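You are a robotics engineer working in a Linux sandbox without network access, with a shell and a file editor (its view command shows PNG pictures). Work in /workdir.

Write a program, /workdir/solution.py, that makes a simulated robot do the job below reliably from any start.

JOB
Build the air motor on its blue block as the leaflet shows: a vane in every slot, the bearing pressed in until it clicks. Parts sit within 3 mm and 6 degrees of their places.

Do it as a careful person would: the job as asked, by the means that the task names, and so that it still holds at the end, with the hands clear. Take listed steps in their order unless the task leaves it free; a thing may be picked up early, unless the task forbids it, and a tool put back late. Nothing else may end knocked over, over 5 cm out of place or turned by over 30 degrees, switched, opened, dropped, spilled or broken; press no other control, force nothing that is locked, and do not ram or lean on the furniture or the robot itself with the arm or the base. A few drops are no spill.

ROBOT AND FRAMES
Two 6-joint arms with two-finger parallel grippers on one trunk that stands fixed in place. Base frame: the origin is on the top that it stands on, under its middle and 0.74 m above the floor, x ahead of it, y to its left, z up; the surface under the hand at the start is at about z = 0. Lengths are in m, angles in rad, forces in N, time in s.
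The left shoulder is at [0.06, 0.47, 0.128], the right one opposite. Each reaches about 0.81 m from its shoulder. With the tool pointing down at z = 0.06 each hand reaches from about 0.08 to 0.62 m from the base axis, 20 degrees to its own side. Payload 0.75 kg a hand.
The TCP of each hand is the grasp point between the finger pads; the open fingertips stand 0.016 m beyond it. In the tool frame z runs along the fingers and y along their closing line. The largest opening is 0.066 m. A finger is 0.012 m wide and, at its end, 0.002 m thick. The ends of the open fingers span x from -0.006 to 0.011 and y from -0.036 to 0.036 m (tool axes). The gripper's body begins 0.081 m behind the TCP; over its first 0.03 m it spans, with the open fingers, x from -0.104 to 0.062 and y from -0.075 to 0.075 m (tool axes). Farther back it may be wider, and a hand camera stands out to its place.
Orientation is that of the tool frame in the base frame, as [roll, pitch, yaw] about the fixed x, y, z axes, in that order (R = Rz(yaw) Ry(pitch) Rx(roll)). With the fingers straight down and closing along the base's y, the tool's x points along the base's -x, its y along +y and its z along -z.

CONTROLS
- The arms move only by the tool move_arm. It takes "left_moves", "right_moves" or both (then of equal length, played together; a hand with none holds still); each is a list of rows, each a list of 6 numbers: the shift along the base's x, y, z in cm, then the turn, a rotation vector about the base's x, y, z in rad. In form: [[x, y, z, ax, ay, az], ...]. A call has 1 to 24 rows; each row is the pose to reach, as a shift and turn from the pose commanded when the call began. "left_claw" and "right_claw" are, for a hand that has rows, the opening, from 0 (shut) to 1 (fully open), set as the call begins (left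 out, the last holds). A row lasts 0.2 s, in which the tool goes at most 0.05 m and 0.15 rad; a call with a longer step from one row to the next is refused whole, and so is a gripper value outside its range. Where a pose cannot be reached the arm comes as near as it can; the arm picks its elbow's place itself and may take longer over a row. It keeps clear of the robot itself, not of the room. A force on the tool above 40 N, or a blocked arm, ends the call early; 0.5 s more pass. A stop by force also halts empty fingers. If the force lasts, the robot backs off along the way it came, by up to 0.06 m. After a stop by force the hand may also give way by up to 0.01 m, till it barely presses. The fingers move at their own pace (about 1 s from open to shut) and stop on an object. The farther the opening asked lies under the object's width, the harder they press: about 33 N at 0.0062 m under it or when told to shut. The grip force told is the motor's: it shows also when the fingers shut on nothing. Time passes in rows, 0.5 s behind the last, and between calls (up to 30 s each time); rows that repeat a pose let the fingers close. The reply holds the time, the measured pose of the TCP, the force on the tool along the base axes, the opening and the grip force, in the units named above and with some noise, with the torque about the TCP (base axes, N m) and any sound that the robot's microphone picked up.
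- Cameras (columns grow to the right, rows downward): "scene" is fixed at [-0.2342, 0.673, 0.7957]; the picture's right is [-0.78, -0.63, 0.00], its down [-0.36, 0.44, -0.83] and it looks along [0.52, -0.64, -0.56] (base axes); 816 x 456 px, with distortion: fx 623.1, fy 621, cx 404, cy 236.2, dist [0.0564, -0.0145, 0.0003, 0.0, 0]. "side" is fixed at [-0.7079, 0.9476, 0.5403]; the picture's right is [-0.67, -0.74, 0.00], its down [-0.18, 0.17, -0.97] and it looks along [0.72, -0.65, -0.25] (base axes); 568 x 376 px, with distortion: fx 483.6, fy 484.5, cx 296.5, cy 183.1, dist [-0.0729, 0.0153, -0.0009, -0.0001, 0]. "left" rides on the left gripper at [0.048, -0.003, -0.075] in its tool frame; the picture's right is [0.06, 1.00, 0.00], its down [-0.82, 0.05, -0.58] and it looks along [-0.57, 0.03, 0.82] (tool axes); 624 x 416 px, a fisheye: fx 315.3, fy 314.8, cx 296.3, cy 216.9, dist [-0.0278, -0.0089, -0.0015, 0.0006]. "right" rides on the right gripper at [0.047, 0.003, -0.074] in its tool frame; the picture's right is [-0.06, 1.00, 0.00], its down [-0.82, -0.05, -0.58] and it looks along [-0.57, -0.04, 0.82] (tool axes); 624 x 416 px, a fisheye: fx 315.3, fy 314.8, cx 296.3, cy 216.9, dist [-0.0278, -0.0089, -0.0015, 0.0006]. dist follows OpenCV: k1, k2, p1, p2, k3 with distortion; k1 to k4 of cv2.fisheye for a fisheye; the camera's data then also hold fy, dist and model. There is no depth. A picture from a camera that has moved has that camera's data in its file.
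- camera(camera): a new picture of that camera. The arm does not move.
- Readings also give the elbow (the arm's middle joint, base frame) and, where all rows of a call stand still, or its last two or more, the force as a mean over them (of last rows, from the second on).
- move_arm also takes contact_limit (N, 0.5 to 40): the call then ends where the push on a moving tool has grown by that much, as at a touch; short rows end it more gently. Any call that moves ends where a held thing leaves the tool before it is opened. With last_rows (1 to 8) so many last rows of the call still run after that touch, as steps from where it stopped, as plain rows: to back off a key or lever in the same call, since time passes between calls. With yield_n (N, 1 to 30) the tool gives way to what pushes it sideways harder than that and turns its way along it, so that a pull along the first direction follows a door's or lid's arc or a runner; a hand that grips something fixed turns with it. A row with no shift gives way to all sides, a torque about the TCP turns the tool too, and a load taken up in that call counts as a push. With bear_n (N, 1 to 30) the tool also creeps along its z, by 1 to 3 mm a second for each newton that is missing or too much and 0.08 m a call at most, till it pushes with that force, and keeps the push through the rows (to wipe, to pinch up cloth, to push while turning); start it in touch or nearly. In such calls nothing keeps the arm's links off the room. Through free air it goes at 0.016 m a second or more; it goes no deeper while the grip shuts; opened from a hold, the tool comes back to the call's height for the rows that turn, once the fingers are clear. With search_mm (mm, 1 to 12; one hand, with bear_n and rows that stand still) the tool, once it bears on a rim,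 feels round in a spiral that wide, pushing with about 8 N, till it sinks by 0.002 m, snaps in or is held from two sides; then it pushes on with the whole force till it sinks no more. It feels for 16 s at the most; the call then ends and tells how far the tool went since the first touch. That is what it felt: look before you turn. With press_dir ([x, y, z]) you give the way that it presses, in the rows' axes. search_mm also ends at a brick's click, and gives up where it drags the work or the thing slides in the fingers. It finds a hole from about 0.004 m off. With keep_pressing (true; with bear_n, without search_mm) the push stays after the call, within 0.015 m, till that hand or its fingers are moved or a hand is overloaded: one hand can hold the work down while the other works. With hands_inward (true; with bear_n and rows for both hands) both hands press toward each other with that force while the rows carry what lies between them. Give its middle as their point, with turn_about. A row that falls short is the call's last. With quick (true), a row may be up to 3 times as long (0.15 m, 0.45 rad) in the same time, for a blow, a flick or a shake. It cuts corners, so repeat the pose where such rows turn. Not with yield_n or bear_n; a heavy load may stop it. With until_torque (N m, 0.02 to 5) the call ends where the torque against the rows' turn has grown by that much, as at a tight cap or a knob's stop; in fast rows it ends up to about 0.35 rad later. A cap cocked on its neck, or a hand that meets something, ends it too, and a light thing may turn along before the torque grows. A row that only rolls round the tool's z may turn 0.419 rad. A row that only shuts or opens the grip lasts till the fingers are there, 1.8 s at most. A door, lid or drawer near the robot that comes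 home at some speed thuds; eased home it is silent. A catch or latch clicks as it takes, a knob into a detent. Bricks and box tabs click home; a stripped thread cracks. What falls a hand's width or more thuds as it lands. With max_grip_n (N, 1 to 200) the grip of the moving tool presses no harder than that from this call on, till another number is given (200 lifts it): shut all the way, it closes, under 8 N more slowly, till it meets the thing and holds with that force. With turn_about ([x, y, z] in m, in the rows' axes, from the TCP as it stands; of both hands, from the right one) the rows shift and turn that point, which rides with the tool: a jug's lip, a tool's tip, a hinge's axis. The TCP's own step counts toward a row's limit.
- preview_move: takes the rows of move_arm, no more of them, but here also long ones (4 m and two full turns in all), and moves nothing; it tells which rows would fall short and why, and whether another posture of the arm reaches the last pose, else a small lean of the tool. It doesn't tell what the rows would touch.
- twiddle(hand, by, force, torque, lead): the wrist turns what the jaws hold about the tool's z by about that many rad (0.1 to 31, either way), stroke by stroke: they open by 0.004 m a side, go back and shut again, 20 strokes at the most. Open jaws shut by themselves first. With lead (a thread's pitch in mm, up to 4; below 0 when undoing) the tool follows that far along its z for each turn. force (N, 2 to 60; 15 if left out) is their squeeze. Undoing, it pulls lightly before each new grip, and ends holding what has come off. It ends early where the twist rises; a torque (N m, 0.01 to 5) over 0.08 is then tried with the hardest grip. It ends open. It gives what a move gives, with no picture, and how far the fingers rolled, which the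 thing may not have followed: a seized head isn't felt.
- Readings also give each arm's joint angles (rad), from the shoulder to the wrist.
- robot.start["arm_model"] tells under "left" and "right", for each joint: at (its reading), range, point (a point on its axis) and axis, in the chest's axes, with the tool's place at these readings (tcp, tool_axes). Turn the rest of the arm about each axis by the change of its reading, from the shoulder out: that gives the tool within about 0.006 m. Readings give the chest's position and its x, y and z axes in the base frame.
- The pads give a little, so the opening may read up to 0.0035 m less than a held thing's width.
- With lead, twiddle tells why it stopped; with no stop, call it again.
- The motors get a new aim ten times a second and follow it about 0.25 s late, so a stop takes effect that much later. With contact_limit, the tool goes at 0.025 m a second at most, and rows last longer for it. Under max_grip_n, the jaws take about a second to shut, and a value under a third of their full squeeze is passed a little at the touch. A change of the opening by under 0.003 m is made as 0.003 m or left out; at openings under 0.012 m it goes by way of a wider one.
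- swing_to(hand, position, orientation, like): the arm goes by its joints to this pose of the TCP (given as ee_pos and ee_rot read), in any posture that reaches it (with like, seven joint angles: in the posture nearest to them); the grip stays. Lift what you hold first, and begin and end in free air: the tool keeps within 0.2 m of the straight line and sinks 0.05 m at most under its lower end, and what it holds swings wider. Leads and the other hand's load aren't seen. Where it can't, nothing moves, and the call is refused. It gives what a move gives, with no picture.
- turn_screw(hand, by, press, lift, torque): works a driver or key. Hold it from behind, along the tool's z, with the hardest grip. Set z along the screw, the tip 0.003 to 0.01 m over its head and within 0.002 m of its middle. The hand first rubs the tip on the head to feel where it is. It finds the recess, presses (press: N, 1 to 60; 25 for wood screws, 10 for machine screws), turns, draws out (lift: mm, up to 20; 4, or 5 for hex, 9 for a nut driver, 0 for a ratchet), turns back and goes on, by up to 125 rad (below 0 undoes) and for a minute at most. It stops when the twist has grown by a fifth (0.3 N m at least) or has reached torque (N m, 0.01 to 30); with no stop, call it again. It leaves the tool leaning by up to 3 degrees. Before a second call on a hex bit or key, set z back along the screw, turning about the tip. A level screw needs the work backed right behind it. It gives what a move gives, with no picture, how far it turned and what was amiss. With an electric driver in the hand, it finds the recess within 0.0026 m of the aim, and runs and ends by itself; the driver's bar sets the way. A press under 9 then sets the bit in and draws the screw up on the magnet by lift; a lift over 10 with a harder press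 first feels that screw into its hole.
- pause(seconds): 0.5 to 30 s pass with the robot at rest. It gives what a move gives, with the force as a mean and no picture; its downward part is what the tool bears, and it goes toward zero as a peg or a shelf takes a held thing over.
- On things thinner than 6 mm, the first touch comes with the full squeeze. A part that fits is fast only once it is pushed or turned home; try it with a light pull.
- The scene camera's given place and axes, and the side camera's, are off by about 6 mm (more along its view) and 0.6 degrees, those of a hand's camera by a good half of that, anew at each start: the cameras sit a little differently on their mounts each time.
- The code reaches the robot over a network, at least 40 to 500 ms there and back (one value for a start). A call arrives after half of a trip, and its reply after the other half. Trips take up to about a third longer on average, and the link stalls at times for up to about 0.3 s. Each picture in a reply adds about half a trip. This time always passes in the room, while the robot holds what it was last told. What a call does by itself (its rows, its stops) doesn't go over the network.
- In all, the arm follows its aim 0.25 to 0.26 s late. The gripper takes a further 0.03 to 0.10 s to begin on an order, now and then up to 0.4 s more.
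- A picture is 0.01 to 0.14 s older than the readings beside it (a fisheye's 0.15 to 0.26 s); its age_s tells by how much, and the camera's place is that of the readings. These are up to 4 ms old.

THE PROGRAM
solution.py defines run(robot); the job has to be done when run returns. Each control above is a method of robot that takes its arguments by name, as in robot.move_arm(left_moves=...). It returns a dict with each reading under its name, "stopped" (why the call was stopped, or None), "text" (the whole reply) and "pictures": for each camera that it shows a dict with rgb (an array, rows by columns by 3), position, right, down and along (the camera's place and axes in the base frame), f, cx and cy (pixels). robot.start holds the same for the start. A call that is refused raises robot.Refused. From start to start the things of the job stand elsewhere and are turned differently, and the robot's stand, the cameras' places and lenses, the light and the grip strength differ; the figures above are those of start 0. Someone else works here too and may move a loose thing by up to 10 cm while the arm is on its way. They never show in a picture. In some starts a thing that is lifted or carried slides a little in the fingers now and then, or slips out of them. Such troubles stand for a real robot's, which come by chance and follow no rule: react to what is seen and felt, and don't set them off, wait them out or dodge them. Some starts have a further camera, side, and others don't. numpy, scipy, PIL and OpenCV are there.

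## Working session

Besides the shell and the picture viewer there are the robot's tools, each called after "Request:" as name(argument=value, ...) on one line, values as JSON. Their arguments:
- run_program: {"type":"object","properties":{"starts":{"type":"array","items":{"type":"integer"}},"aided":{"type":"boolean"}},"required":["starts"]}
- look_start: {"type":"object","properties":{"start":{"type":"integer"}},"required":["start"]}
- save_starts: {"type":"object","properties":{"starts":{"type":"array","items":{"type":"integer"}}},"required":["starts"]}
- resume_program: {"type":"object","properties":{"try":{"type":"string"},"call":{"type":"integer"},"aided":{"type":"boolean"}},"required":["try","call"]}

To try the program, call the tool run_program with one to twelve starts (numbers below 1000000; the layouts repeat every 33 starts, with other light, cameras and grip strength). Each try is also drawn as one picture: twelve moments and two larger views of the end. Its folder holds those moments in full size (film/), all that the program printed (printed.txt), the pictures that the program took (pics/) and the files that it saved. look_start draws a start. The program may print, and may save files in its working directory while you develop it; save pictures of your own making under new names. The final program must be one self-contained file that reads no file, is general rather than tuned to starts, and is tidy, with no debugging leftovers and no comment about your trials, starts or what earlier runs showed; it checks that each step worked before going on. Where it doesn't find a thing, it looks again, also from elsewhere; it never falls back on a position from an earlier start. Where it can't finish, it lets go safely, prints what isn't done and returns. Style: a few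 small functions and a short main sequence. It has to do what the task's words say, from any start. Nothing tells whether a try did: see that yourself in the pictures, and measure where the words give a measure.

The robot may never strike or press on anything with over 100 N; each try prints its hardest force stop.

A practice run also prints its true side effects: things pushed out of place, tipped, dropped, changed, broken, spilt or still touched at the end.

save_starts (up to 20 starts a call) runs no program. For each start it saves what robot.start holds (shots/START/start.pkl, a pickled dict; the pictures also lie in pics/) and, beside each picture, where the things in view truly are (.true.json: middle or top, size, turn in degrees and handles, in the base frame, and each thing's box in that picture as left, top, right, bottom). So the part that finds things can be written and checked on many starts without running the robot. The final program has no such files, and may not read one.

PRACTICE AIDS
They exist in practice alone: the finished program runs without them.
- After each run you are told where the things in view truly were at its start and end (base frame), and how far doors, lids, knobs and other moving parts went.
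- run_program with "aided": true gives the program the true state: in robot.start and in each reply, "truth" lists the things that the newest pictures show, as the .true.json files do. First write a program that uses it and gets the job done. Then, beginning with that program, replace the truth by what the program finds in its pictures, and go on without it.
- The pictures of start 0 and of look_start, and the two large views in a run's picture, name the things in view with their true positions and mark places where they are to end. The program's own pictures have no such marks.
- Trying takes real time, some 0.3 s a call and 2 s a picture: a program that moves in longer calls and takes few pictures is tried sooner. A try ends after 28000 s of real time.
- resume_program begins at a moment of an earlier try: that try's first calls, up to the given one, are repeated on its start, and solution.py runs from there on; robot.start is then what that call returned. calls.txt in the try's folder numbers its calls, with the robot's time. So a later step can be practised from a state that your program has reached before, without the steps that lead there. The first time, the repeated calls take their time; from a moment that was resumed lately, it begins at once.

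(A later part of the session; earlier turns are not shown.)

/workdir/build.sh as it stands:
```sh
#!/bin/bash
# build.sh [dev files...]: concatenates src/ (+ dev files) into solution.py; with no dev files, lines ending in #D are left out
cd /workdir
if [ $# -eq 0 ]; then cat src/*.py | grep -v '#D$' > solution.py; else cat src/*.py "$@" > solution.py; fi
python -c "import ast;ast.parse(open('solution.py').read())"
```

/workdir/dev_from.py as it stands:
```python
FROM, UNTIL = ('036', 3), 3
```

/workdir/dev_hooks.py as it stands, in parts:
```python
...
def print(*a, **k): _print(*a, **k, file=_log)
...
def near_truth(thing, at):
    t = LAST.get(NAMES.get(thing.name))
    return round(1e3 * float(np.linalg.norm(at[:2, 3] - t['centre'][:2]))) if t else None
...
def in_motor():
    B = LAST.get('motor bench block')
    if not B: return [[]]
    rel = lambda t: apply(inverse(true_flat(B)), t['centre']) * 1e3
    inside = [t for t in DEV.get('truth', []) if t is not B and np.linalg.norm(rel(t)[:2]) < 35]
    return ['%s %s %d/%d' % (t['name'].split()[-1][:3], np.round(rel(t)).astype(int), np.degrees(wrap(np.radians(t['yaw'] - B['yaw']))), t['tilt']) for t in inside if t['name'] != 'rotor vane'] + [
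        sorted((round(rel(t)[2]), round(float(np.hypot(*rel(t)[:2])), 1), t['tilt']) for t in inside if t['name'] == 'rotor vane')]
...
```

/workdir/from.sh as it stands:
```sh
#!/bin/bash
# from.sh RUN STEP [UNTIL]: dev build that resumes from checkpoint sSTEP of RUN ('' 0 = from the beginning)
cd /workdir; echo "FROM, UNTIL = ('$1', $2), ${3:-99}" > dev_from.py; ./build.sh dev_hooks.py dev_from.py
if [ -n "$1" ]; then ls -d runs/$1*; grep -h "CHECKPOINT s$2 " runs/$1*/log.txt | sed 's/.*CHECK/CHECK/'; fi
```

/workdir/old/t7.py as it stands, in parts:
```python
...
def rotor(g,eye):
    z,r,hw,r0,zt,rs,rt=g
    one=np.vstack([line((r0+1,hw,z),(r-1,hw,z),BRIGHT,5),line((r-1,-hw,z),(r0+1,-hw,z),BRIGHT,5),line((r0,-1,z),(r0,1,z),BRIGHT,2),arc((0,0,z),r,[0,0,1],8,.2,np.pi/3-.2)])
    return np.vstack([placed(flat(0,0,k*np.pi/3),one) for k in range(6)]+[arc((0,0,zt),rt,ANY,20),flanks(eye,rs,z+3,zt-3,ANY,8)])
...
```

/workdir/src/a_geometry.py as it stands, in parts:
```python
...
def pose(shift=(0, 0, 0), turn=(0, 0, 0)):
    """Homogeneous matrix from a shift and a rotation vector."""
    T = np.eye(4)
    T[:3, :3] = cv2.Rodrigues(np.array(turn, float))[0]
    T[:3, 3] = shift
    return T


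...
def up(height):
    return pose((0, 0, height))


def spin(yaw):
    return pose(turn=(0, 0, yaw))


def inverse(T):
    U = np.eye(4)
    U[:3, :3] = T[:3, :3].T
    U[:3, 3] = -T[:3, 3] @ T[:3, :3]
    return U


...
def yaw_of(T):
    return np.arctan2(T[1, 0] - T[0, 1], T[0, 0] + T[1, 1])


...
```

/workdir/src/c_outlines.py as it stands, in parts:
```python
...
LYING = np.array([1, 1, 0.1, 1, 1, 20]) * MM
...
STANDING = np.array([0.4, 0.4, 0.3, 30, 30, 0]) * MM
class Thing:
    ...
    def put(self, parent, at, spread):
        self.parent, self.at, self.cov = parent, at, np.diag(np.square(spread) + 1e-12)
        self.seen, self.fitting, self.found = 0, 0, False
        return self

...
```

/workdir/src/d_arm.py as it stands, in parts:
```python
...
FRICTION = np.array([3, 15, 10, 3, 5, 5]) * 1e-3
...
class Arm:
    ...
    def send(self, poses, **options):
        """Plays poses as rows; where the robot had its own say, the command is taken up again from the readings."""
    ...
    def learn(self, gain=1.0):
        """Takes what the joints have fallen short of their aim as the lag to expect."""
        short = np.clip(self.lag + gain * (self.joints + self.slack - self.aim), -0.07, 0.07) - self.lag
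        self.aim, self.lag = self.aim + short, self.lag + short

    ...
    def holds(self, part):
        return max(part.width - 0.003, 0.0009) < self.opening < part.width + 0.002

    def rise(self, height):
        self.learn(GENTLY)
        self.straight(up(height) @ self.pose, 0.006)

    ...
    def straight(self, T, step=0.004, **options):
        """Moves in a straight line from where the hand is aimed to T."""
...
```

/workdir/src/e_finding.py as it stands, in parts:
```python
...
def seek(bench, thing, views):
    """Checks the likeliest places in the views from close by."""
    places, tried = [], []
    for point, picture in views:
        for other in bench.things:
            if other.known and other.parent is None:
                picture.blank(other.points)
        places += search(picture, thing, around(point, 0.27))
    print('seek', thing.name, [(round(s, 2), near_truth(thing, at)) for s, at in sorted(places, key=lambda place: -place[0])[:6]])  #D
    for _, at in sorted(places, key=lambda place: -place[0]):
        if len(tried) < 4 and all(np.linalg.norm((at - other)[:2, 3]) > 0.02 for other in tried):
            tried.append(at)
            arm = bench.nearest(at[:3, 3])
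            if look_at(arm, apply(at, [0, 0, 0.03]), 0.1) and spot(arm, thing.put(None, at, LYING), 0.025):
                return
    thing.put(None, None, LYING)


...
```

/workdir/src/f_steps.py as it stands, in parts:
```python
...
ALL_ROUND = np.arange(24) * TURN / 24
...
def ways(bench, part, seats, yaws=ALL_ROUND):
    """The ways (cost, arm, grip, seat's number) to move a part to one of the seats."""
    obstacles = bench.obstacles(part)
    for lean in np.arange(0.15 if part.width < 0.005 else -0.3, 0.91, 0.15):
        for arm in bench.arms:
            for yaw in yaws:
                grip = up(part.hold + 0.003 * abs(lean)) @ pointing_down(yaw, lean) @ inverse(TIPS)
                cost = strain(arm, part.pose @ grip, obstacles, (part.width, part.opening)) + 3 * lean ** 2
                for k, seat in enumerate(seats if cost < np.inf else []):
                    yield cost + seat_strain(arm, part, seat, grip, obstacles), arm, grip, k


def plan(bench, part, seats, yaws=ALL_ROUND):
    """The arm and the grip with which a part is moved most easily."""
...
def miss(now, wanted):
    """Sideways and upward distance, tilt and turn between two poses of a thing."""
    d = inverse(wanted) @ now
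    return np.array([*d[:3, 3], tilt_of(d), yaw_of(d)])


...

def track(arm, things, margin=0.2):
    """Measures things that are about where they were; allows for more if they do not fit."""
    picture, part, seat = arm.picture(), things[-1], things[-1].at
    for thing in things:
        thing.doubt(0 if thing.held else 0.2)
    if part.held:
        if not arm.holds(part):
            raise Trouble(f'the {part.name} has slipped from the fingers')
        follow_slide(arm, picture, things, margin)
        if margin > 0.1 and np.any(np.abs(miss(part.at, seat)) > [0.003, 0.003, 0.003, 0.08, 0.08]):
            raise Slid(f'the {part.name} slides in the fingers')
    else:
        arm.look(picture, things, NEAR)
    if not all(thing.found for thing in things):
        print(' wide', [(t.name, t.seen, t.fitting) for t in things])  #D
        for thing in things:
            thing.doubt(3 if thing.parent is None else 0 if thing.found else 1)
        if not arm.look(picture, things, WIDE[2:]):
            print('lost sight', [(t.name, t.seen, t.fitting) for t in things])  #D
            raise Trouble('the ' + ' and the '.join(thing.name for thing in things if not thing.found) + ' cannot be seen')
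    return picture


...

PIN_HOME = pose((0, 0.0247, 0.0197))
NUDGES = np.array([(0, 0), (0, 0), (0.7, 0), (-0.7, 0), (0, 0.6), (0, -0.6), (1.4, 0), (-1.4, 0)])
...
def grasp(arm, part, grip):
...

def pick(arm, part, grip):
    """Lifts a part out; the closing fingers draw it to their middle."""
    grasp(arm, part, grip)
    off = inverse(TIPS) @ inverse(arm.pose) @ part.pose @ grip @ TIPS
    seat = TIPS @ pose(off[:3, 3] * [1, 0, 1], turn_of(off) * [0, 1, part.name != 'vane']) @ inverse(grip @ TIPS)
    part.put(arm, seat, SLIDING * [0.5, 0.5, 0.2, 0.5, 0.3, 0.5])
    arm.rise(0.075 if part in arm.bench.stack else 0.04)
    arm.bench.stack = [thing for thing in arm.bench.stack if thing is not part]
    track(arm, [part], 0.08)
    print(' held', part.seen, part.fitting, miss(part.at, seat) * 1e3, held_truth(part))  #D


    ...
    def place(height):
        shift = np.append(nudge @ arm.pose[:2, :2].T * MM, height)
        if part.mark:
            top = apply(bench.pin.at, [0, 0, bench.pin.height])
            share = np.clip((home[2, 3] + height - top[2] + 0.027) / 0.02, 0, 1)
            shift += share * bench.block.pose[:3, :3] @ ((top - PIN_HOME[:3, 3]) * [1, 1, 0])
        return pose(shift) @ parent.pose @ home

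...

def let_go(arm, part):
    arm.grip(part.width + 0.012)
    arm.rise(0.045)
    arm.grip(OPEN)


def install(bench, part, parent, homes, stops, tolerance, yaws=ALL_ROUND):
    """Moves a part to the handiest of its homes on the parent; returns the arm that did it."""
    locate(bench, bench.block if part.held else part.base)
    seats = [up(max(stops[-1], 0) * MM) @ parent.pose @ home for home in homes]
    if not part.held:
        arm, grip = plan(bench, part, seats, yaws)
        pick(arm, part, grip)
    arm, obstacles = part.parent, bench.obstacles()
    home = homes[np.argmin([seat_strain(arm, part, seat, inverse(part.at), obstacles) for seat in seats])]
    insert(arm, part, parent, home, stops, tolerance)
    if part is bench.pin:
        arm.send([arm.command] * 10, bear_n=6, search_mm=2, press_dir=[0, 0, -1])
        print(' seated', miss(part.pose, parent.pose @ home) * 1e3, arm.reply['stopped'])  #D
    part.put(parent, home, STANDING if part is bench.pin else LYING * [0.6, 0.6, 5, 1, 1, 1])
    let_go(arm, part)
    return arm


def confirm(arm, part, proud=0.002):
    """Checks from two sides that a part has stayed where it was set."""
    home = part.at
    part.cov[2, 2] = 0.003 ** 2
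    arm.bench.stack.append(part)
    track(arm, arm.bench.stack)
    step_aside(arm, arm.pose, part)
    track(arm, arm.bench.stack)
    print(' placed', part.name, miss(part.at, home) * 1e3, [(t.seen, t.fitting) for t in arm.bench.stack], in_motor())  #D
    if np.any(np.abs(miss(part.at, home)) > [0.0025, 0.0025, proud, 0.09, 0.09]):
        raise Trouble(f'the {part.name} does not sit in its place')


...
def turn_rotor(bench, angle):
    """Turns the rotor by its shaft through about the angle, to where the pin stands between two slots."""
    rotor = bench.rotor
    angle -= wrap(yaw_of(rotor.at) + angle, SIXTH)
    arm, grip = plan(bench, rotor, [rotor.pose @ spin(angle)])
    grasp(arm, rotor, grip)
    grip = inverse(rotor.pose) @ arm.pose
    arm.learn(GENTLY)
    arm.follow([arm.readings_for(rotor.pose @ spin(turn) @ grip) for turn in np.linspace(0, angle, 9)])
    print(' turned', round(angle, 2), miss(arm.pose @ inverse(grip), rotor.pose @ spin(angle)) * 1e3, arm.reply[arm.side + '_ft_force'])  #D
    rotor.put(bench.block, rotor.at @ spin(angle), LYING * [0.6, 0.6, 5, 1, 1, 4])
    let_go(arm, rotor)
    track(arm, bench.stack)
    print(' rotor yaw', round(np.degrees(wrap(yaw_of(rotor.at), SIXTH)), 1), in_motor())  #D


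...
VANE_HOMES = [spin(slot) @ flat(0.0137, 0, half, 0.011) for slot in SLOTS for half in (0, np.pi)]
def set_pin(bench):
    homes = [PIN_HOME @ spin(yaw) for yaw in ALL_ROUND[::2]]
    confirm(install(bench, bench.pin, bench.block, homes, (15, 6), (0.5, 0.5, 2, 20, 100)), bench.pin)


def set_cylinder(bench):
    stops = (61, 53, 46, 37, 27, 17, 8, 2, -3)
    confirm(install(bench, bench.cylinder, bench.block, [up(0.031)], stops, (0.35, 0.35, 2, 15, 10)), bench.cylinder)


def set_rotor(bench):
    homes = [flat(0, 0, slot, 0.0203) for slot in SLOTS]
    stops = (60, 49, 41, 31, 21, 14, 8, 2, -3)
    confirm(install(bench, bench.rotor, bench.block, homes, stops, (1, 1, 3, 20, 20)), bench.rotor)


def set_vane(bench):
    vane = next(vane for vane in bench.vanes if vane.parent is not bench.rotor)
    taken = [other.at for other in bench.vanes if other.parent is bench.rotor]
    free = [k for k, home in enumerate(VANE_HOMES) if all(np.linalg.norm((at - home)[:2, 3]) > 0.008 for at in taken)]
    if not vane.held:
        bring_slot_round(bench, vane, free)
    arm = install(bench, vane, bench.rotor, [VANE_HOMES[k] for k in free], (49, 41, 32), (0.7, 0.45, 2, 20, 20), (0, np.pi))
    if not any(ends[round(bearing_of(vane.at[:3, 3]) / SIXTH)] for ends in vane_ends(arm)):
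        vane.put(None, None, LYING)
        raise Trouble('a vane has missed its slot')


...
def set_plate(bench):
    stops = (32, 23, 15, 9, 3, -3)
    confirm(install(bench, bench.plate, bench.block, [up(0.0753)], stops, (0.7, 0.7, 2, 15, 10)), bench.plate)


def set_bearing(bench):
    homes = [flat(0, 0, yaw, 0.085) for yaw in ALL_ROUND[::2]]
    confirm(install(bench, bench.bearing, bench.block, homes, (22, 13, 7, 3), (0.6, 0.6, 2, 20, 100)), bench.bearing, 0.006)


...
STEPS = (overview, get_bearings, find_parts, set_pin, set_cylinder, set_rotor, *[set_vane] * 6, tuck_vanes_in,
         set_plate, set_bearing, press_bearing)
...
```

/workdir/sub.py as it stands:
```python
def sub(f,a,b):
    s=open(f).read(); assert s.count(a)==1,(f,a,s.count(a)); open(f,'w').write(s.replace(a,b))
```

```bash
cd /workdir
python - <<'E'
from sub import sub
f='src/f_steps.py'
sub(f,"PIN_HOME = pose((0, 0.0247, 0.0197))","PIN_HOME = pose((0, 0.0247, 0.0192))")
sub(f,'''def track(arm, things, margin=0.2):''','''def track(arm, things, margin=0.3):''')
sub(f,"> [0.003, 0.003, 0.003, 0.08, 0.08]):","> [0.0005, 0.0005, 0.0005, 0.02, 0.02]):")
sub(f,'''    if not arm.holds(part):
        arm.grip(part.opening)
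''','''    if not arm.holds(part):
''')
sub(f,'''def let_go(arm, part):''','''def push_home(arm, part, grip):
    """Pushes a tight part down to its pose in short steps, with the hand kept on its axis."""
    for _ in range(16):
        height = (arm.pose - part.pose @ grip)[2, 3]
        print(' push', miss(arm.pose @ inverse(grip) @ up(part.hold), part.pose @ up(part.hold)) * 1e3, arm.reply[arm.side + '_ft_force'], in_motor()[0])  #D
        if height < 0.0002 or arm.push > 30:
            return
        arm.learn(0.8)
        arm.straight(up(max(height - 0.0025, -0.0012)) @ part.pose @ grip, 0.002)
        track(arm, [part.parent])


def let_go(arm, part):''')
sub(f,'''"""Moves a part to the handiest of its homes on the parent; returns the arm that did it."""''','''"""Moves a part to the handiest of its homes on the parent; returns the arm and the grip that still hold it."""''')
sub(f,'''    if part is bench.pin:
        arm.send([arm.command] * 10, bear_n=6, search_mm=2, press_dir=[0, 0, -1])
        print(' seated', miss(part.pose, parent.pose @ home) * 1e3, arm.reply['stopped'])  #D
    part.put(parent, home, STANDING if part is bench.pin else LYING * [0.6, 0.6, 5, 1, 1, 1])
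    let_go(arm, part)
    return arm
''','''    grip = inverse(part.at)
    part.put(parent, home, LYING * [0.6, 0.6, 5, 1, 1, 1])
    return arm, grip
''')
sub(f,'''    """Checks from two sides that a part has stayed where it was set."""
    home = part.at
    part.cov[2, 2] = 0.003 ** 2
    arm.bench.stack.append(part)
''','''    """Lets go of a part and checks from two sides that it has stayed where it was set."""
    let_go(arm, part)
    home = part.at
    part.cov[2, 2] = 0.003 ** 2
    if part not in arm.bench.stack:
        arm.bench.stack.append(part)
''')
sub(f,'''    homes = [PIN_HOME @ spin(yaw) for yaw in ALL_ROUND[::2]]
    confirm(install(bench, bench.pin, bench.block, homes, (15, 6), (0.5, 0.5, 2, 20, 100)), bench.pin)
''','''    """The pin is a tight fit: where it has stuck part way, it is taken anew and pushed on."""
    pin, block = bench.pin, bench.block
    if pin.parent is block:
        arm, grip = take_hold(bench, pin, pin.pose)
    else:
        arm, grip = install(bench, pin, block, [PIN_HOME @ spin(yaw) for yaw in ALL_ROUND[::2]], (16, 8.5), (0.5, 0.5, 2, 20, 100))
    push_home(arm, pin.put(block, PIN_HOME @ spin(yaw_of(pin.at)), STANDING), grip)
    confirm(arm, pin, 0.0018)
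''')
sub(f,'''def pick(arm, part, grip):''','''def take_hold(bench, part, goal):
    """Grips a part of the motor so that it can be moved to the goal; returns the arm and the grip."""
    arm, grip = plan(bench, part, [goal])
    grasp(arm, part, grip)
    return arm, inverse(part.pose) @ arm.pose


def pick(arm, part, grip):''')
sub(f,'''    arm, grip = plan(bench, rotor, [rotor.pose @ spin(angle)])
    grasp(arm, rotor, grip)
    grip = inverse(rotor.pose) @ arm.pose
''','''    arm, grip = take_hold(bench, rotor, rotor.pose @ spin(angle))
''')
sub(f,"    confirm(install(bench, bench.cylinder, bench.block, [up(0.031)], stops, (0.35, 0.35, 2, 15, 10)), bench.cylinder)","    arm, _ = install(bench, bench.cylinder, bench.block, [up(0.031)], stops, (0.35, 0.35, 2, 15, 10))\n    confirm(arm, bench.cylinder)")
sub(f,"    confirm(install(bench, bench.rotor, bench.block, homes, stops, (1, 1, 3, 20, 20)), bench.rotor)","    arm, _ = install(bench, bench.rotor, bench.block, homes, stops, (1, 1, 3, 20, 20))\n    confirm(arm, bench.rotor)")
sub(f,"    confirm(install(bench, bench.plate, bench.block, [up(0.0753)], stops, (0.7, 0.7, 2, 15, 10)), bench.plate)","    arm, _ = install(bench, bench.plate, bench.block, [up(0.0753)], stops, (0.7, 0.7, 2, 15, 10))\n    confirm(arm, bench.plate)")
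sub(f,"    confirm(install(bench, bench.bearing, bench.block, homes, (22, 13, 7, 3), (0.6, 0.6, 2, 20, 100)), bench.bearing, 0.006)","    arm, _ = install(bench, bench.bearing, bench.block, homes, (22, 13, 7, 3), (0.6, 0.6, 2, 20, 100))\n    confirm(arm, bench.bearing, 0.006)")
sub(f,"    arm = install(bench, vane, bench.rotor, [VANE_HOMES[k] for k in free], (49, 41, 32), (0.7, 0.45, 2, 20, 20), (0, np.pi))\n","    arm, _ = install(bench, vane, bench.rotor, [VANE_HOMES[k] for k in free], (49, 41, 32), (0.7, 0.45, 2, 20, 20), (0, np.pi))\n    let_go(arm, vane)\n")
sub(f,'''    for arm in bench.arms:
        if arm.pose[2, 3] < 0.15:
            arm.rise(0.07)
''','''    for arm in bench.arms:
        if not bench.carried:
            arm.grip(arm.opening + 0.012)
        if arm.pose[2, 3] < 0.15:
            arm.rise(0.07)
''')
sub('src/e_finding.py',"[(round(s, 2), near_truth(thing, at)) for s, at in sorted(places, key=lambda place: -place[0])[:6]]","[(int(s * 100), near_truth(thing, at)) for s, at in sorted(places, key=lambda place: -place[0])[:5]]")
E
./from.sh '' 0
```

```text
(no output)
```

Request:
run_program(starts=[2,5,19,20], aided=true)

```text
start 2: the program ran to its end; ended at 563 s after 211 calls; force stops 2, the hardest at 40 N; side effects: motor cylinder is still touched; picture: runs/039_start2/film.png
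truly, at the start (base frame, m): motor bench block middle [0.391, -0.175, 0.017], turned -9.0 degrees; motor cylinder middle [0.167, 0.115, 0.023], turned -35.0 degrees; dowel pin middle [0.294, 0.171, 0.039], turned -76.0 degrees; motor rotor middle [0.203, 0.005, 0.042], turned -158.0 degrees; rotor vane middle [0.196, -0.077, 0.028], turned 21.0 degrees; rotor vane middle [0.209, -0.111, 0.028], turned 21.0 degrees; rotor vane middle [0.221, -0.144, 0.028], turned 21.0 degrees; rotor vane middle [0.234, -0.178, 0.028], turned 21.0 degrees; rotor vane middle [0.247, -0.211, 0.028], turned 21.0 degrees; rotor vane middle [0.26, -0.245, 0.028], turned 21.0 degrees; front end plate middle [0.329, -0.348, 0.006], turned 44.0 degrees; ball bearing middle [0.393, 0.038, 0.004], turned -54.0 degrees; rotor holder middle [0.285, 0.208, 0.01], turned -76.0 degrees; vane holder middle [0.228, -0.161, 0.009], turned -69.0 degrees
truly, at the end (base frame, m): motor bench block middle [0.391, -0.175, 0.017], turned -9.0 degrees; motor cylinder middle [0.166, 0.112, 0.063], turned -35.0 degrees; dowel pin middle [0.394, -0.15, 0.051], turned 141.0 degrees; motor rotor middle [0.203, 0.005, 0.042], turned -158.0 degrees; rotor vane middle [0.196, -0.077, 0.028], turned 21.0 degrees; rotor vane middle [0.209, -0.111, 0.028], turned 21.0 degrees; rotor vane middle [0.221, -0.144, 0.028], turned 21.0 degrees; rotor vane middle [0.234, -0.178, 0.028], turned 21.0 degrees; rotor vane middle [0.247, -0.211, 0.028], turned 21.0 degrees; rotor vane middle [0.26, -0.245, 0.028], turned 21.0 degrees; front end plate middle [0.329, -0.348, 0.006], turned 44.0 degrees; ball bearing middle [0.393, 0.038, 0.004], turned -54.0 degrees; rotor holder middle [0.284, 0.209, 0.01], turned -77.0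 degrees; vane holder middle [0.228, -0.161, 0.009], turned -69.0 degrees; air motor leaflet middle [0.577, -0.027, 0.133], turned -89.0 degrees

start 5: the program ran to its end; ended at 902 s after 316 calls; force stops 0; side effects: motor cylinder is still touched; picture: runs/039_start5/film.png
truly, at the start (base frame, m): motor bench block middle [0.303, 0.003, 0.017], turned 131.0 degrees; motor cylinder middle [0.11, -0.109, 0.023], turned 115.0 degrees; dowel pin middle [0.262, 0.154, 0.039], turned -120.0 degrees; motor rotor middle [0.156, -0.025, 0.042], turned -142.0 degrees; rotor vane middle [0.205, -0.273, 0.028], turned 28.0 degrees; rotor vane middle [0.222, -0.305, 0.028], turned 28.0 degrees; rotor vane middle [0.239, -0.337, 0.028], turned 28.0 degrees; rotor vane middle [0.255, -0.369, 0.028], turned 28.0 degrees; rotor vane middle [0.272, -0.401, 0.028], turned 28.0 degrees; rotor vane middle [0.289, -0.433, 0.028], turned 28.0 degrees; front end plate middle [0.205, -0.139, 0.006], turned -142.0 degrees; ball bearing middle [0.302, -0.19, 0.004], turned 67.0 degrees; vane holder middle [0.247, -0.353, 0.009], turned -62.0 degrees; rotor holder middle [0.281, 0.187, 0.01], turned -120.0 degrees; air motor leaflet middle [0.521, -0.124, 0.133], turned -92.0 degrees; fuse stand middle [0.225, 0.79, 0.007], turned 0.0 degrees
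truly, at the end (base frame, m): motor bench block middle [0.303, 0.003, 0.017], turned 131.0 degrees; motor cylinder middle [0.0, -0.089, 0.149], turned -180.0 degrees; dowel pin middle [0.285, -0.014, 0.053], turned -48.0 degrees; motor rotor middle [0.156, -0.025, 0.042], turned -142.0 degrees; rotor vane middle [0.205, -0.273, 0.028], turned 28.0 degrees; rotor vane middle [0.222, -0.305, 0.028], turned 28.0 degrees; rotor vane middle [0.239, -0.337, 0.028], turned 28.0 degrees; rotor vane middle [0.255, -0.369, 0.028], turned 28.0 degrees; rotor vane middle [0.272, -0.401, 0.028], turned 28.0 degrees; rotor vane middle [0.289, -0.433, 0.028], turned 28.0 degrees; front end plate middle [0.205, -0.139, 0.006], turned -142.0 degrees; ball bearing middle [0.302, -0.19, 0.004], turned 67.0 degrees; vane holder middle [0.247, -0.353, 0.009], turned -62.0 degrees; fuse stand middle [0.225, 0.79, 0.007], turned 0.0 degrees; rotor holder middle [0.282, 0.187, 0.01], turned -119.0 degrees

start 19: the program ran to its end; ended at 612 s after 202 calls; force stops 0; side effects: motor cylinder is still touched; picture: runs/039_start19/film.png
truly, at the start (base frame, m): motor bench block middle [0.42, 0.122, 0.017], turned -180.0 degrees; motor cylinder middle [0.327, -0.195, 0.023], turned -167.0 degrees; dowel pin middle [0.152, 0.224, 0.039], turned -93.0 degrees; motor rotor middle [0.281, 0.13, 0.042], turned 101.0 degrees; rotor vane middle [0.132, -0.044, 0.028], turned 24.0 degrees; rotor vane middle [0.146, -0.077, 0.028], turned 24.0 degrees; rotor vane middle [0.161, -0.11, 0.028], turned 24.0 degrees; rotor vane middle [0.175, -0.143, 0.028], turned 24.0 degrees; rotor vane middle [0.19, -0.175, 0.028], turned 24.0 degrees; rotor vane middle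 [0.204, -0.208, 0.028], turned 24.0 degrees; front end plate middle [0.128, 0.062, 0.006], turned -95.0 degrees; ball bearing middle [0.46, -0.265, 0.004], turned -54.0 degrees; vane holder middle [0.168, -0.126, 0.009], turned -66.0 degrees; rotor holder middle [0.154, 0.262, 0.01], turned -93.0 degrees; air motor leaflet middle [0.599, 0.006, 0.133], turned -90.0 degrees
truly, at the end (base frame, m): motor bench block middle [0.42, 0.122, 0.017], turned -180.0 degrees; motor cylinder middle [0.35, 0.114, 0.115], turned -178.0 degrees; dowel pin middle [0.42, 0.096, 0.051], turned 60.0 degrees; motor rotor middle [0.281, 0.13, 0.042], turned 101.0 degrees; rotor vane middle [0.132, -0.044, 0.028], turned 24.0 degrees; rotor vane middle [0.146, -0.077, 0.028], turned 24.0 degrees; rotor vane middle [0.161, -0.11, 0.028], turned 24.0 degrees; rotor vane middle [0.175, -0.143, 0.028], turned 24.0 degrees; rotor vane middle [0.19, -0.175, 0.028], turned 24.0 degrees; rotor vane middle [0.204, -0.208, 0.028], turned 24.0 degrees; front end plate middle [0.128, 0.062, 0.006], turned -95.0 degrees; ball bearing middle [0.46, -0.265, 0.004], turned -54.0 degrees; air motor leaflet middle [0.599, 0.006, 0.133], turned -90.0 degrees; rotor holder middle [0.154, 0.26, 0.01], turned -93.0 degrees; vane holder middle [0.168, -0.126, 0.009], turned -66.0 degrees

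start 20: the program ran to its end; ended at 1334 s after 628 calls; force stops 0; side effects: none; picture: runs/039_start20/film.png
truly, at the start (base frame, m): motor bench block middle [0.363, -0.245, 0.017], turned 53.0 degrees; motor cylinder middle [0.348, 0.101, 0.023], turned 86.0 degrees; dowel pin middle [0.256, 0.192, 0.039], turned -60.0 degrees; motor rotor middle [0.136, -0.009, 0.042], turned 63.0 degrees; rotor vane middle [0.173, -0.146, 0.028], turned -26.0 degrees; rotor vane middle [0.158, -0.179, 0.028], turned -26.0 degrees; rotor vane middle [0.142, -0.211, 0.028], turned -26.0 degrees; rotor vane middle [0.126, -0.244, 0.028], turned -26.0 degrees; rotor vane middle [0.111, -0.276, 0.028], turned -26.0 degrees; rotor vane middle [0.095, -0.309, 0.028], turned -26.0 degrees; front end plate middle [0.363, -0.014, 0.006], turned -125.0 degrees; ball bearing middle [0.251, -0.326, 0.004], turned -172.0 degrees; air motor leaflet middle [0.566, -0.07, 0.133], turned -89.0 degrees; rotor holder middle [0.237, 0.225, 0.01], turned -60.0 degrees; vane holder middle [0.134, -0.227, 0.009], turned -116.0 degrees
truly, at the end (base frame, m): motor bench block middle [0.363, -0.245, 0.017], turned 53.0 degrees; motor cylinder middle [0.363, -0.245, 0.053], turned 52.0 degrees; dowel pin middle [0.344, -0.23, 0.052], turned -159.0 degrees; motor rotor middle [0.363, -0.245, 0.061], turned -66.0 degrees; rotor vane middle [0.372, -0.233, 0.052], turned -123.0 degrees; rotor vane middle [0.378, -0.247, 0.052], turned -3.0 degrees; rotor vane middle [0.369, -0.258, 0.052], turned 117.0 degrees; rotor vane middle [0.381, -0.295, 0.036], turned 46.0 degrees; rotor vane middle [0.357, -0.231, 0.052], turned -63.0 degrees; rotor vane middle [0.369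, -0.261, 0.077], turned 97.0 degrees; front end plate middle [0.363, -0.014, 0.006], turned -125.0 degrees; ball bearing middle [0.251, -0.326, 0.004], turned -172.0 degrees; fuse stand middle [0.225, 0.84, 0.007], turned 0.0 degrees
```

```bash
cd /workdir; cat > lg.sh <<'E'
#!/bin/bash
# lg.sh RUN[_startN] [grep -v pattern] [width]: short log
f=$(ls -d /workdir/runs/$1* | tail -1)/log.txt
[ -d /workdir/runs/$1 ] && f=/workdir/runs/$1/log.txt
sed -E 's/(\[[0-9]+ c[0-9]+\])+(\[[0-9]+ c[0-9]+\])/\2/; s/ +/ /g; s/\[ /[/g; s/, /,/g; s/\. / /g; s/\.\]/]/g; s/ \]/]/g' $f | grep -Ev "${2:-^ down|^ width}" | cut -c1-${3:-190}
E
for s in 2 5 19 20; do tail -1 runs/039_start$s/log.txt | cut -c1-100; done; ./lg.sh 039_start2 'calibrate|CHECK|seek|overview| spot' 200 | tail -52
```

```text
END 211 482 cam 68 move 400 cpu 16 ['pin [-1 25 51] 150/3', []]
END 316 912 cam 110 move 780 cpu 24 ['pin [-1 25 53] -179/1', []]
END 202 521 cam 72 move 432 cpu 18 ['pin [ 0 26 51] -120/1', []]
END 628 1463 cam 220 move 1175 cpu 70 ['cyl [ 0  0 53] 0/0', 'pin [ 1 24 52] 148/0', 'rot [ 0  0 61]
[29 c133] settle pin [2.3 -1.2 -6.8 13.5 -1.7] [(73,67),(45,44)]
[30 c135] settle pin [0 0.3 3.3 3.9 0.4] [(72,68),(45,44)]
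[31 c138] round [-0.41 0.38 -0.35 15.15 -1.89] [(49,41),(45,40)]
 width 0.0027 32.9
 slides pin [0.83,0.75,0.59,0.49,0.77,0.75]
[32 c141] held 49 40 [1.09 -0.5 -0.08 26.08 0.59] true [-2 1 -0] tilt 1
 slides pin [0.82,0.75,0.61,0.33,0.75,0.75]
[33 c145] peek pin 49 39 [0.14 -0.04 0.14 1.15 0.72] true [-1 0 -1] tilt 2 
[34 c148] settle pin [-2.6 2.6 7.8 7.8 1.6] [(133,103),(49,40)]
[35 c150] settle pin [0.2 -1.2 0.1 4.4 1.3] [(122,89),(49,40)]
[36 c152] settle pin [-0.6 0.6 1.6 2 -4.9] [(124,91),(49,39)]
[37 c154] settle pin [1.6 -0.1 -2.7 3.3 -0.3] [(118,84),(42,32)]
[38 c156] settle pin [0.1 0.4 1.4 2.9 1.2] [(124,92),(49,39)]
[39 c158] lower pin 8.5 [-0.1 -0.1 0.8 1.8 0.4] 1.1 [(116,86),(40,30)] true [-1 -0 -1] tilt 0
 push [-0.09 -0.16 9.27 1.79 0.38] [1.5,2.5,6.0] pin [-1 24 61] 150/0
[40 c160] push [-0.09 -0.06 8.38 5.27 0.33] [3.2,6.5,9.8] pin [-1 24 61] 150/0
[41 c162] push [-0.13 -0.07 8.18 5.58 -0.17] [-1.8,-2.8,8.6] pin [-1 24 60] 150/0
[42 c164] push [-0.13 -0.08 7.89 5.5 -0.09] [-1.3,-2.1,11.1] pin [0 24 60] 150/0
[43 c166] push [-0.48 -0.22 6.04 5.24 -2.76] [-0.1,2.6,12.0] pin [0 24 58] 150/0
[44 c168] push [-0.39 -0.1 4.19 4.15 3.39] [-1.8,0.4,12.8] pin [0 24 57] 150/0
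[45 c170] push [-0.33 -0.09 4.09 4.48 4.18] [0.0,3.0,15.3] pin [0 24 56] 150/0
[46 c172] push [-0.3 -0.16 2.92 5.58 1.72] [-15.4,-19.3,11.8] pin [0 24 55] 150/1
[47 c174] push [0.25 -0.68 2.33 1.81 -2.15] [-14.4,-19.1,13.6] pin [0 25 55] 150/3
[48 c176] push [0.56 -0.35 -1.82 5.76 2.32] [2.2,5.0,15.4] pin [-1 25 51] 150/3
[50 c182] placed pin [0.03 0.02 -1.28 36.51 0] [(91,83),(24,24)] ['pin [-1 25 51] 150/3',[]]
STEP set_cylinder
plan cylinder right 1.53 lean 0.15 [1.39 0.88 0.8 -0.02 1.32 0.14] [0.67 0.33 1.66 0.15 1.08 -1.11]
[53 c198] settle cylinder [1.5 2.4 6.3 18.4 3.6] [(134,113)]
[54 c200] settle cylinder [0.3 -1.3 -1.8 6.3 -0.8] [(134,111)]
[55 c202] settle cylinder [-0.2 -0.2 0.1 2.1 0.1] [(134,108)]
[56 c205] round [-0.71 -1.54 -2.62 3.32 2.91] [(126,96)]
 width 0.057 32.4
[57 c208] held 113 101 [-0.01 0.22 -0.11 5.51 -2.71] true [-2 2 0] tilt 1
STOPPED stopped in row 3 (right hand): the force on the tool passed its limit at 40 N (the readings are from after the stop); the commanded pose is now the measured one
TROUBLE set_cylinder the arm met something on its way
 truth [('block',[391,-175,17],0),('cylinder',[166,114,62],0),('pin',[394,-150,51],3),('rotor',[203,5,42],0),('vane',[196,-77,28],0),('vane',[209,-111,28],0),('vane',[221,-144,28],0),('vane',[234,-178
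Stopped,as a place is out of reach Not done: set cylinder,set rotor,set vane,set vane,set vane,set vane,set vane,set vane,tuck vanes in,set plate,set bearing,press bearing
STOPPED stopped in row 3 (right hand): the force on the tool passed its limit at 40 N (the readings are from after the stop); the commanded pose is now the measured one
Traceback (most recent call last):
 File "solution.py",line 1469,in run
 try: _run(robot)
 ~~~~^^^^^^^
 File "solution.py",line 1337,in run
 set_down(part.parent,part)
 ~~~~~~~~^^^^^^^^^^^^^^^^^^^
 File "solution.py",line 1159,in set_down
 File "solution.py",line 663,in travel
 raise Trouble('the arm met something on its way')
<run_path>.Trouble: the arm met something on its way

END 211 482 cam 68 move 400 cpu 16 ['pin [-1 25 51] 150/3',[]]
```

```bash
cd /workdir; ls; wc -l src/*; cat src/d_arm.py
```

```text
base.py
build.sh
cal.pkl
core.py
dbg.py
dev_from.py
dev_hooks.py
dev_run1.py
dev_run2.py
dev_run3.py
dev_run4.py
dev_x.py
from.sh
lay.py
lg.sh
lib.py
mont.py
old
ov.py
pics
plot.py
raw.py
runs
shots
solution.py
src
src_ctx4
start0
sub.py
t10.py
t11.py
t12.py
t13.py
t14.py
v
  106 src/a_geometry.py
  127 src/b_pictures.py
  229 src/c_outlines.py
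  221 src/d_arm.py
  190 src/e_finding.py
  466 src/f_steps.py
 1339 total
# ---------------------------------------------------------------- the arms

WIDE, NEAR, FINE = (30, 20, 12, 8, 4, 2.5, 2.5), (10, 6, 4, 2.5, 2.5), (5, 3, 2.5)
OPEN = 0.066
FRICTION = np.array([3, 15, 10, 3, 5, 5]) * 1e-3
GENTLY = np.array([0.3, 0.7, 0.7, 0.3, 0.7, 0.3])


BODY = np.array([[(-109, -80, -150), (67, 80, -76)], [(-40, -40, -240), (40, 40, -150)], [(30, -25, -76), (67, 25, -62)]]) * MM


def gap_to_hand(points, shut, opened):
    """The least distance of points in the tool frame from the gripper, with fingers that move between two openings."""
    points = np.column_stack([points[:, 0], np.abs(points[:, 1]), points[:, 2]])
    rise = np.clip(0.016 - points[:, 2:], 0, 0.08)
    finger = ([-0.0014, shut / 2, -0.076] + rise * [-0.36, 0, 0], [0.0086, opened / 2 + 0.002, 0.016] + rise * [0.19, 0.45, 0])
    return min(np.linalg.norm(points - np.clip(points, *box), axis=1).min(initial=0.05) for box in (finger, *BODY))


class Arm:
    """One arm with its camera. It learns how the true hand differs from the readings and from the commands."""

    def __init__(self, robot, side, bench):
        self.robot, self.side, self.bench, self.reply = robot, side, bench, robot.start
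        self.shoulder = np.add(robot.start['chest position'], robot.start['arm_model'][side]['point'][1])
        self.command = self.reading
        self.mount = inverse(self.reading) @ Picture(robot.start['pictures'][side]).eye
        self.errors, self.slack = np.zeros(14), np.zeros(6)
        self.lag, self.way = np.array([0, -2, 14, 0, 0, 0]) * 1e-3, np.zeros(6)
        self.aim, self.usual_lag, self.parked = self.joints, self.lag, False

    @property
    def reading(self):
        T = pose(self.reply[self.side + '_ee_pos'])
        T[:3, :3] = Rotation.from_euler('xyz', self.reply[self.side + '_ee_rot']).as_matrix()
        return T

    @property
    def joints(self):
        return joints_for(self.shoulder, self.reading)

    @property
    def opening(self):
        return self.reply[self.side + '_gripper_width']

    @property
    def push(self):
        return self.reply[self.side + '_ft_force'][2]

    @property
    def pose(self):
        return self.hand_at(self.joints + self.slack, self.errors)

    def hand_at(self, q, errors):
        """True hand pose for joint readings; errors are six joint offsets, two sags and the camera's seat."""
        sag = [0, errors[6] * np.sin(q[1] + 0.2), errors[7] * np.sin(q[1] + q[2]), 0, 0, 0]
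        return tool_at(self.shoulder, q + errors[:6] + sag)

    def readings_for(self, T):
        q = joints_for(self.shoulder, T)
        return q - self.errors[:6] - [0, self.errors[6] * np.sin(q[1] + 0.2), self.errors[7] * np.sin(q[1] + q[2]), 0, 0, 0]

    def eye_at(self, hand, errors):
        return hand @ self.mount @ pose(errors[8:11], errors[11:14])

    # seeing

    def picture(self, fingers_hidden=True):
        picture = Picture(self.robot.camera(camera=self.side)['pictures'][self.side])
        picture.eye = self.eye_at(self.pose, self.errors)
        for sign in (1, -1) if fingers_hidden else ():
            corners = finger_edges(self.opening, sign) + np.outer([2, 2, 1, 0, 0, 0], [0, sign, 0])
            rim = np.vstack([line(a, b, ANY, 8) for a, b in zip(corners, corners[1:])])[:, :3]
            picture.cover(apply(inverse(picture.eye) @ self.pose, rim))
        return picture

    def frames(self, things, errors, slack, shifts):
        """The things in the camera's frame, for a guess at all that is unknown."""
        world = {self: self.hand_at(self.joints + slack, errors)}
        for thing, shift in zip(things, np.reshape(shifts, (-1, 6))):
            base = np.eye(4) if thing.parent is None else world[thing.parent] if thing.parent in world else thing.parent.pose
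            world[thing] = base @ thing.shifted(shift)
        camera = inverse(self.eye_at(world[self], errors))
        return [camera @ world[thing] for thing in things]

    def fit(self, picture, things, reaches):
        cov = block_diag(np.eye(6) * 0.002 ** 2, *[thing.cov for thing in things])
        x, cov, counts = adjust(picture, things, lambda x: self.frames(things, self.errors, self.slack + x[:6], x[6:]), cov, reaches)
        for thing, count in zip(things, counts):
            thing.seen, thing.fitting = count
            thing.found = thing.fitting >= max(0.45 * thing.seen - 4, 4 * thing.held) and np.sum(counts, 0)[1] >= 20
        return x, cov

    def look(self, picture, things, reaches=FINE):
        """Measures the things (parents first) and the hand's own slack in one picture, if all of them fit."""
        x, cov = self.fit(picture, things, reaches)
        if not all(thing.found for thing in things):
            return False
        self.slack = self.slack + x[:6]
        picture.eye = self.eye_at(self.pose, self.errors)
        for k, thing in enumerate(things):
            own = slice(6 + 6 * k, 12 + 6 * k)
            thing.at, thing.cov = thing.shifted(x[own]), cov[own, own]
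        return True

    # moving

    def send(self, poses, **options):
        """Plays poses as rows; where the robot had its own say, the command is taken up again from the readings."""
        rows = [[*(100 * (T[:3, 3] - self.command[:3, 3])), *turn_of(T @ inverse(self.command))] for T in poses]
        try:
            self.reply = self.robot.move_arm(**{self.side + '_moves': np.array(rows).tolist()}, **options)
        except self.robot.Refused as refusal:
            raise Trouble(f'a move was refused: {refusal}')
        self.command = poses[-1]
        if self.reply['stopped'] or 'bear_n' in options:
            self.aim = self.joints
            self.command = tool_at(self.shoulder, self.aim + self.way * FRICTION - self.lag)
        return not self.reply['stopped']

    def follow(self, waypoints, **options):
        """Goes through joint readings; each joint is commanded ahead by as much as its friction holds it back."""
        if np.isnan(waypoints).any():
            raise Trouble('a place is out of reach')
        poses, q, rest = [], joints_for(self.shoulder, self.command), self.aim
        for self.aim in waypoints:
            turning = np.abs(self.aim - rest) > 0.002
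            self.way, rest = np.where(turning, np.sign(self.aim - rest), self.way), np.where(turning, self.aim, rest)
            goal = np.clip(self.aim + self.way * FRICTION - self.lag, LOWEST, HIGHEST)
            n = 1 + int(max(np.abs(goal - q) @ [0.75, 0.75, 0.5, 0.2, 0.2, 0] / 0.045, np.abs(goal - q).sum() / 0.14))
            poses += [tool_at(self.shoulder, q + (goal - q) * k / n) for k in range(1, n + 1)]
            q = goal
        return all(self.send(poses[k:k + 24], **options) for k in range(0, len(poses), 24))

    def learn(self, gain=1.0):
        """Takes what the joints have fallen short of their aim as the lag to expect."""
        short = np.clip(self.lag + gain * (self.joints + self.slack - self.aim), -0.07, 0.07) - self.lag
        self.aim, self.lag = self.aim + short, self.lag + short

    def grip(self, opening):
        self.send([self.command] * 2, **{self.side + '_claw': float(np.clip(opening / OPEN, 0, 1))})

    def holds(self, part):
        return max(part.width - 0.003, 0.0009) < self.opening < part.width + 0.002

    def rise(self, height):
        self.learn(GENTLY)
        self.straight(up(height) @ self.pose, 0.006)

    def above(self, q, height):
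        """The same posture, raised from the shoulder till the TCP is at least that high."""
        for _ in range(3):
            tcp = self.hand_at(q, self.errors)[:3, 3]
            q = q - [0, max(height - tcp[2], 0) / max(np.linalg.norm(tcp - self.shoulder), 0.2), 0, 0, 0, 0]
        return q

    def way_down(self, T, height):
        """Joint readings that end at T with every joint last turning its usual way, so that friction repeats."""
        way = [self.readings_for(up(height * share) @ T) for share in (1, 1, 1, 0.9, 0.6, 0.3, 0)]
        return np.array(way) - np.outer([0, 1, 0.4, 0, 0, 0, 0], [0.009, 0, 0, 0.01, 0, 0.012])

    def clearance(self, q, obstacles, openings=(0, OPEN)):
        """The least distance of the hand and forearm from the obstacles, the table and the arm's own base."""
        hand = self.hand_at(q, self.errors)
        points = apply(inverse(hand), obstacles)
        points = points[np.all(np.abs(points + [0.02, 0, 0.1]) < [0.14, 0.13, 0.17], 1)]
        elbow = apply(pose(self.shoulder, (0, 0, q[0])) @ pose(turn=(0, q[1], 0)), UPPER_ARM)
        forearm = apply(hand, [0, 0, -HAND]) - elbow
        along = np.clip((obstacles - elbow) @ forearm / FOREARM ** 2, 0, 1)
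        lowest = hand[2, 3] + np.min(BODY[0] * hand[2, :3], axis=0).sum()
        beside = np.linalg.norm(elbow + along[:, None] * forearm - obstacles, axis=1).min() - 0.04
        rails = apply(hand, [(0, 0.075, -0.09), (0, -0.075, -0.09)]) - self.shoulder
        own_base = np.maximum(np.hypot(rails[:, 0], rails[:, 1]) - 0.13, rails[:, 2] - 0.025).min()
        return min(gap_to_hand(points, *openings), lowest, beside, own_base)

    def drawn_in(self, q):
        return np.array([q[0], -0.35, 1.95, 0, 1.55, q[5]])

    def route(self, goal):
        """The lowest way to a posture that keeps clear, swung round at full reach or with the hand drawn in."""
        obstacles, routes = self.bench.obstacles(), []
        for height in (0.2, 0.26, 0.33):
            for corners in ([self.aim, goal], [self.aim, self.drawn_in(self.aim), self.drawn_in(goal), goal]):
                way = [self.above(q, height) for a, b in zip(corners, corners[1:])
                       for q in np.linspace(a, b, 2 + int(np.abs(b - a)[:5].max() / 0.12))]
                room = min(self.clearance(q, obstacles) for q in way)
                if room > 0.035:
                    return way
                routes.append((room, way))
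        return max(routes, key=lambda route: route[0])[1]

    def travel(self, T):
        """Goes over everything and comes down to T; the other arm makes way."""
        for other in self.bench.arms:
            if other is not self:
                other.park()
        way = self.way_down(T, 0.025)
        near = np.linalg.norm(self.pose[:2, 3] - T[:2, 3]) < 0.02 and np.abs(way[0] - self.aim)[3:].max() < 0.3
        self.slack, self.lag, self.parked = np.zeros(6), self.usual_lag, False
        if not self.follow([*([] if near else self.route(way[0])), *way]):
            raise Trouble('the arm met something on its way')
        self.learn()
        self.usual_lag = self.lag

    def park(self):
        if not self.parked:
            goal = np.array([0.45 * np.sign(self.shoulder[1]), -0.5, 1.7, 0, 1.9, 0])
            self.parked = self.follow([*self.route(goal), goal])

    def approach(self, T):
        self.follow(self.way_down(T, 0.018))

    def straight(self, T, step=0.004, **options):
        """Moves in a straight line from where the hand is aimed to T."""
        start = self.hand_at(self.aim, self.errors)
        shift, turn = T[:3, 3] - start[:3, 3], turn_of(inverse(start) @ T)
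        n = 1 + int(max(np.linalg.norm(shift) / step, np.linalg.norm(turn) / (8 * step)))
        return self.follow([self.readings_for(pose(shift * s) @ start @ pose(turn=turn * s))
                            for s in np.arange(1, n + 1) / n], **options)
```

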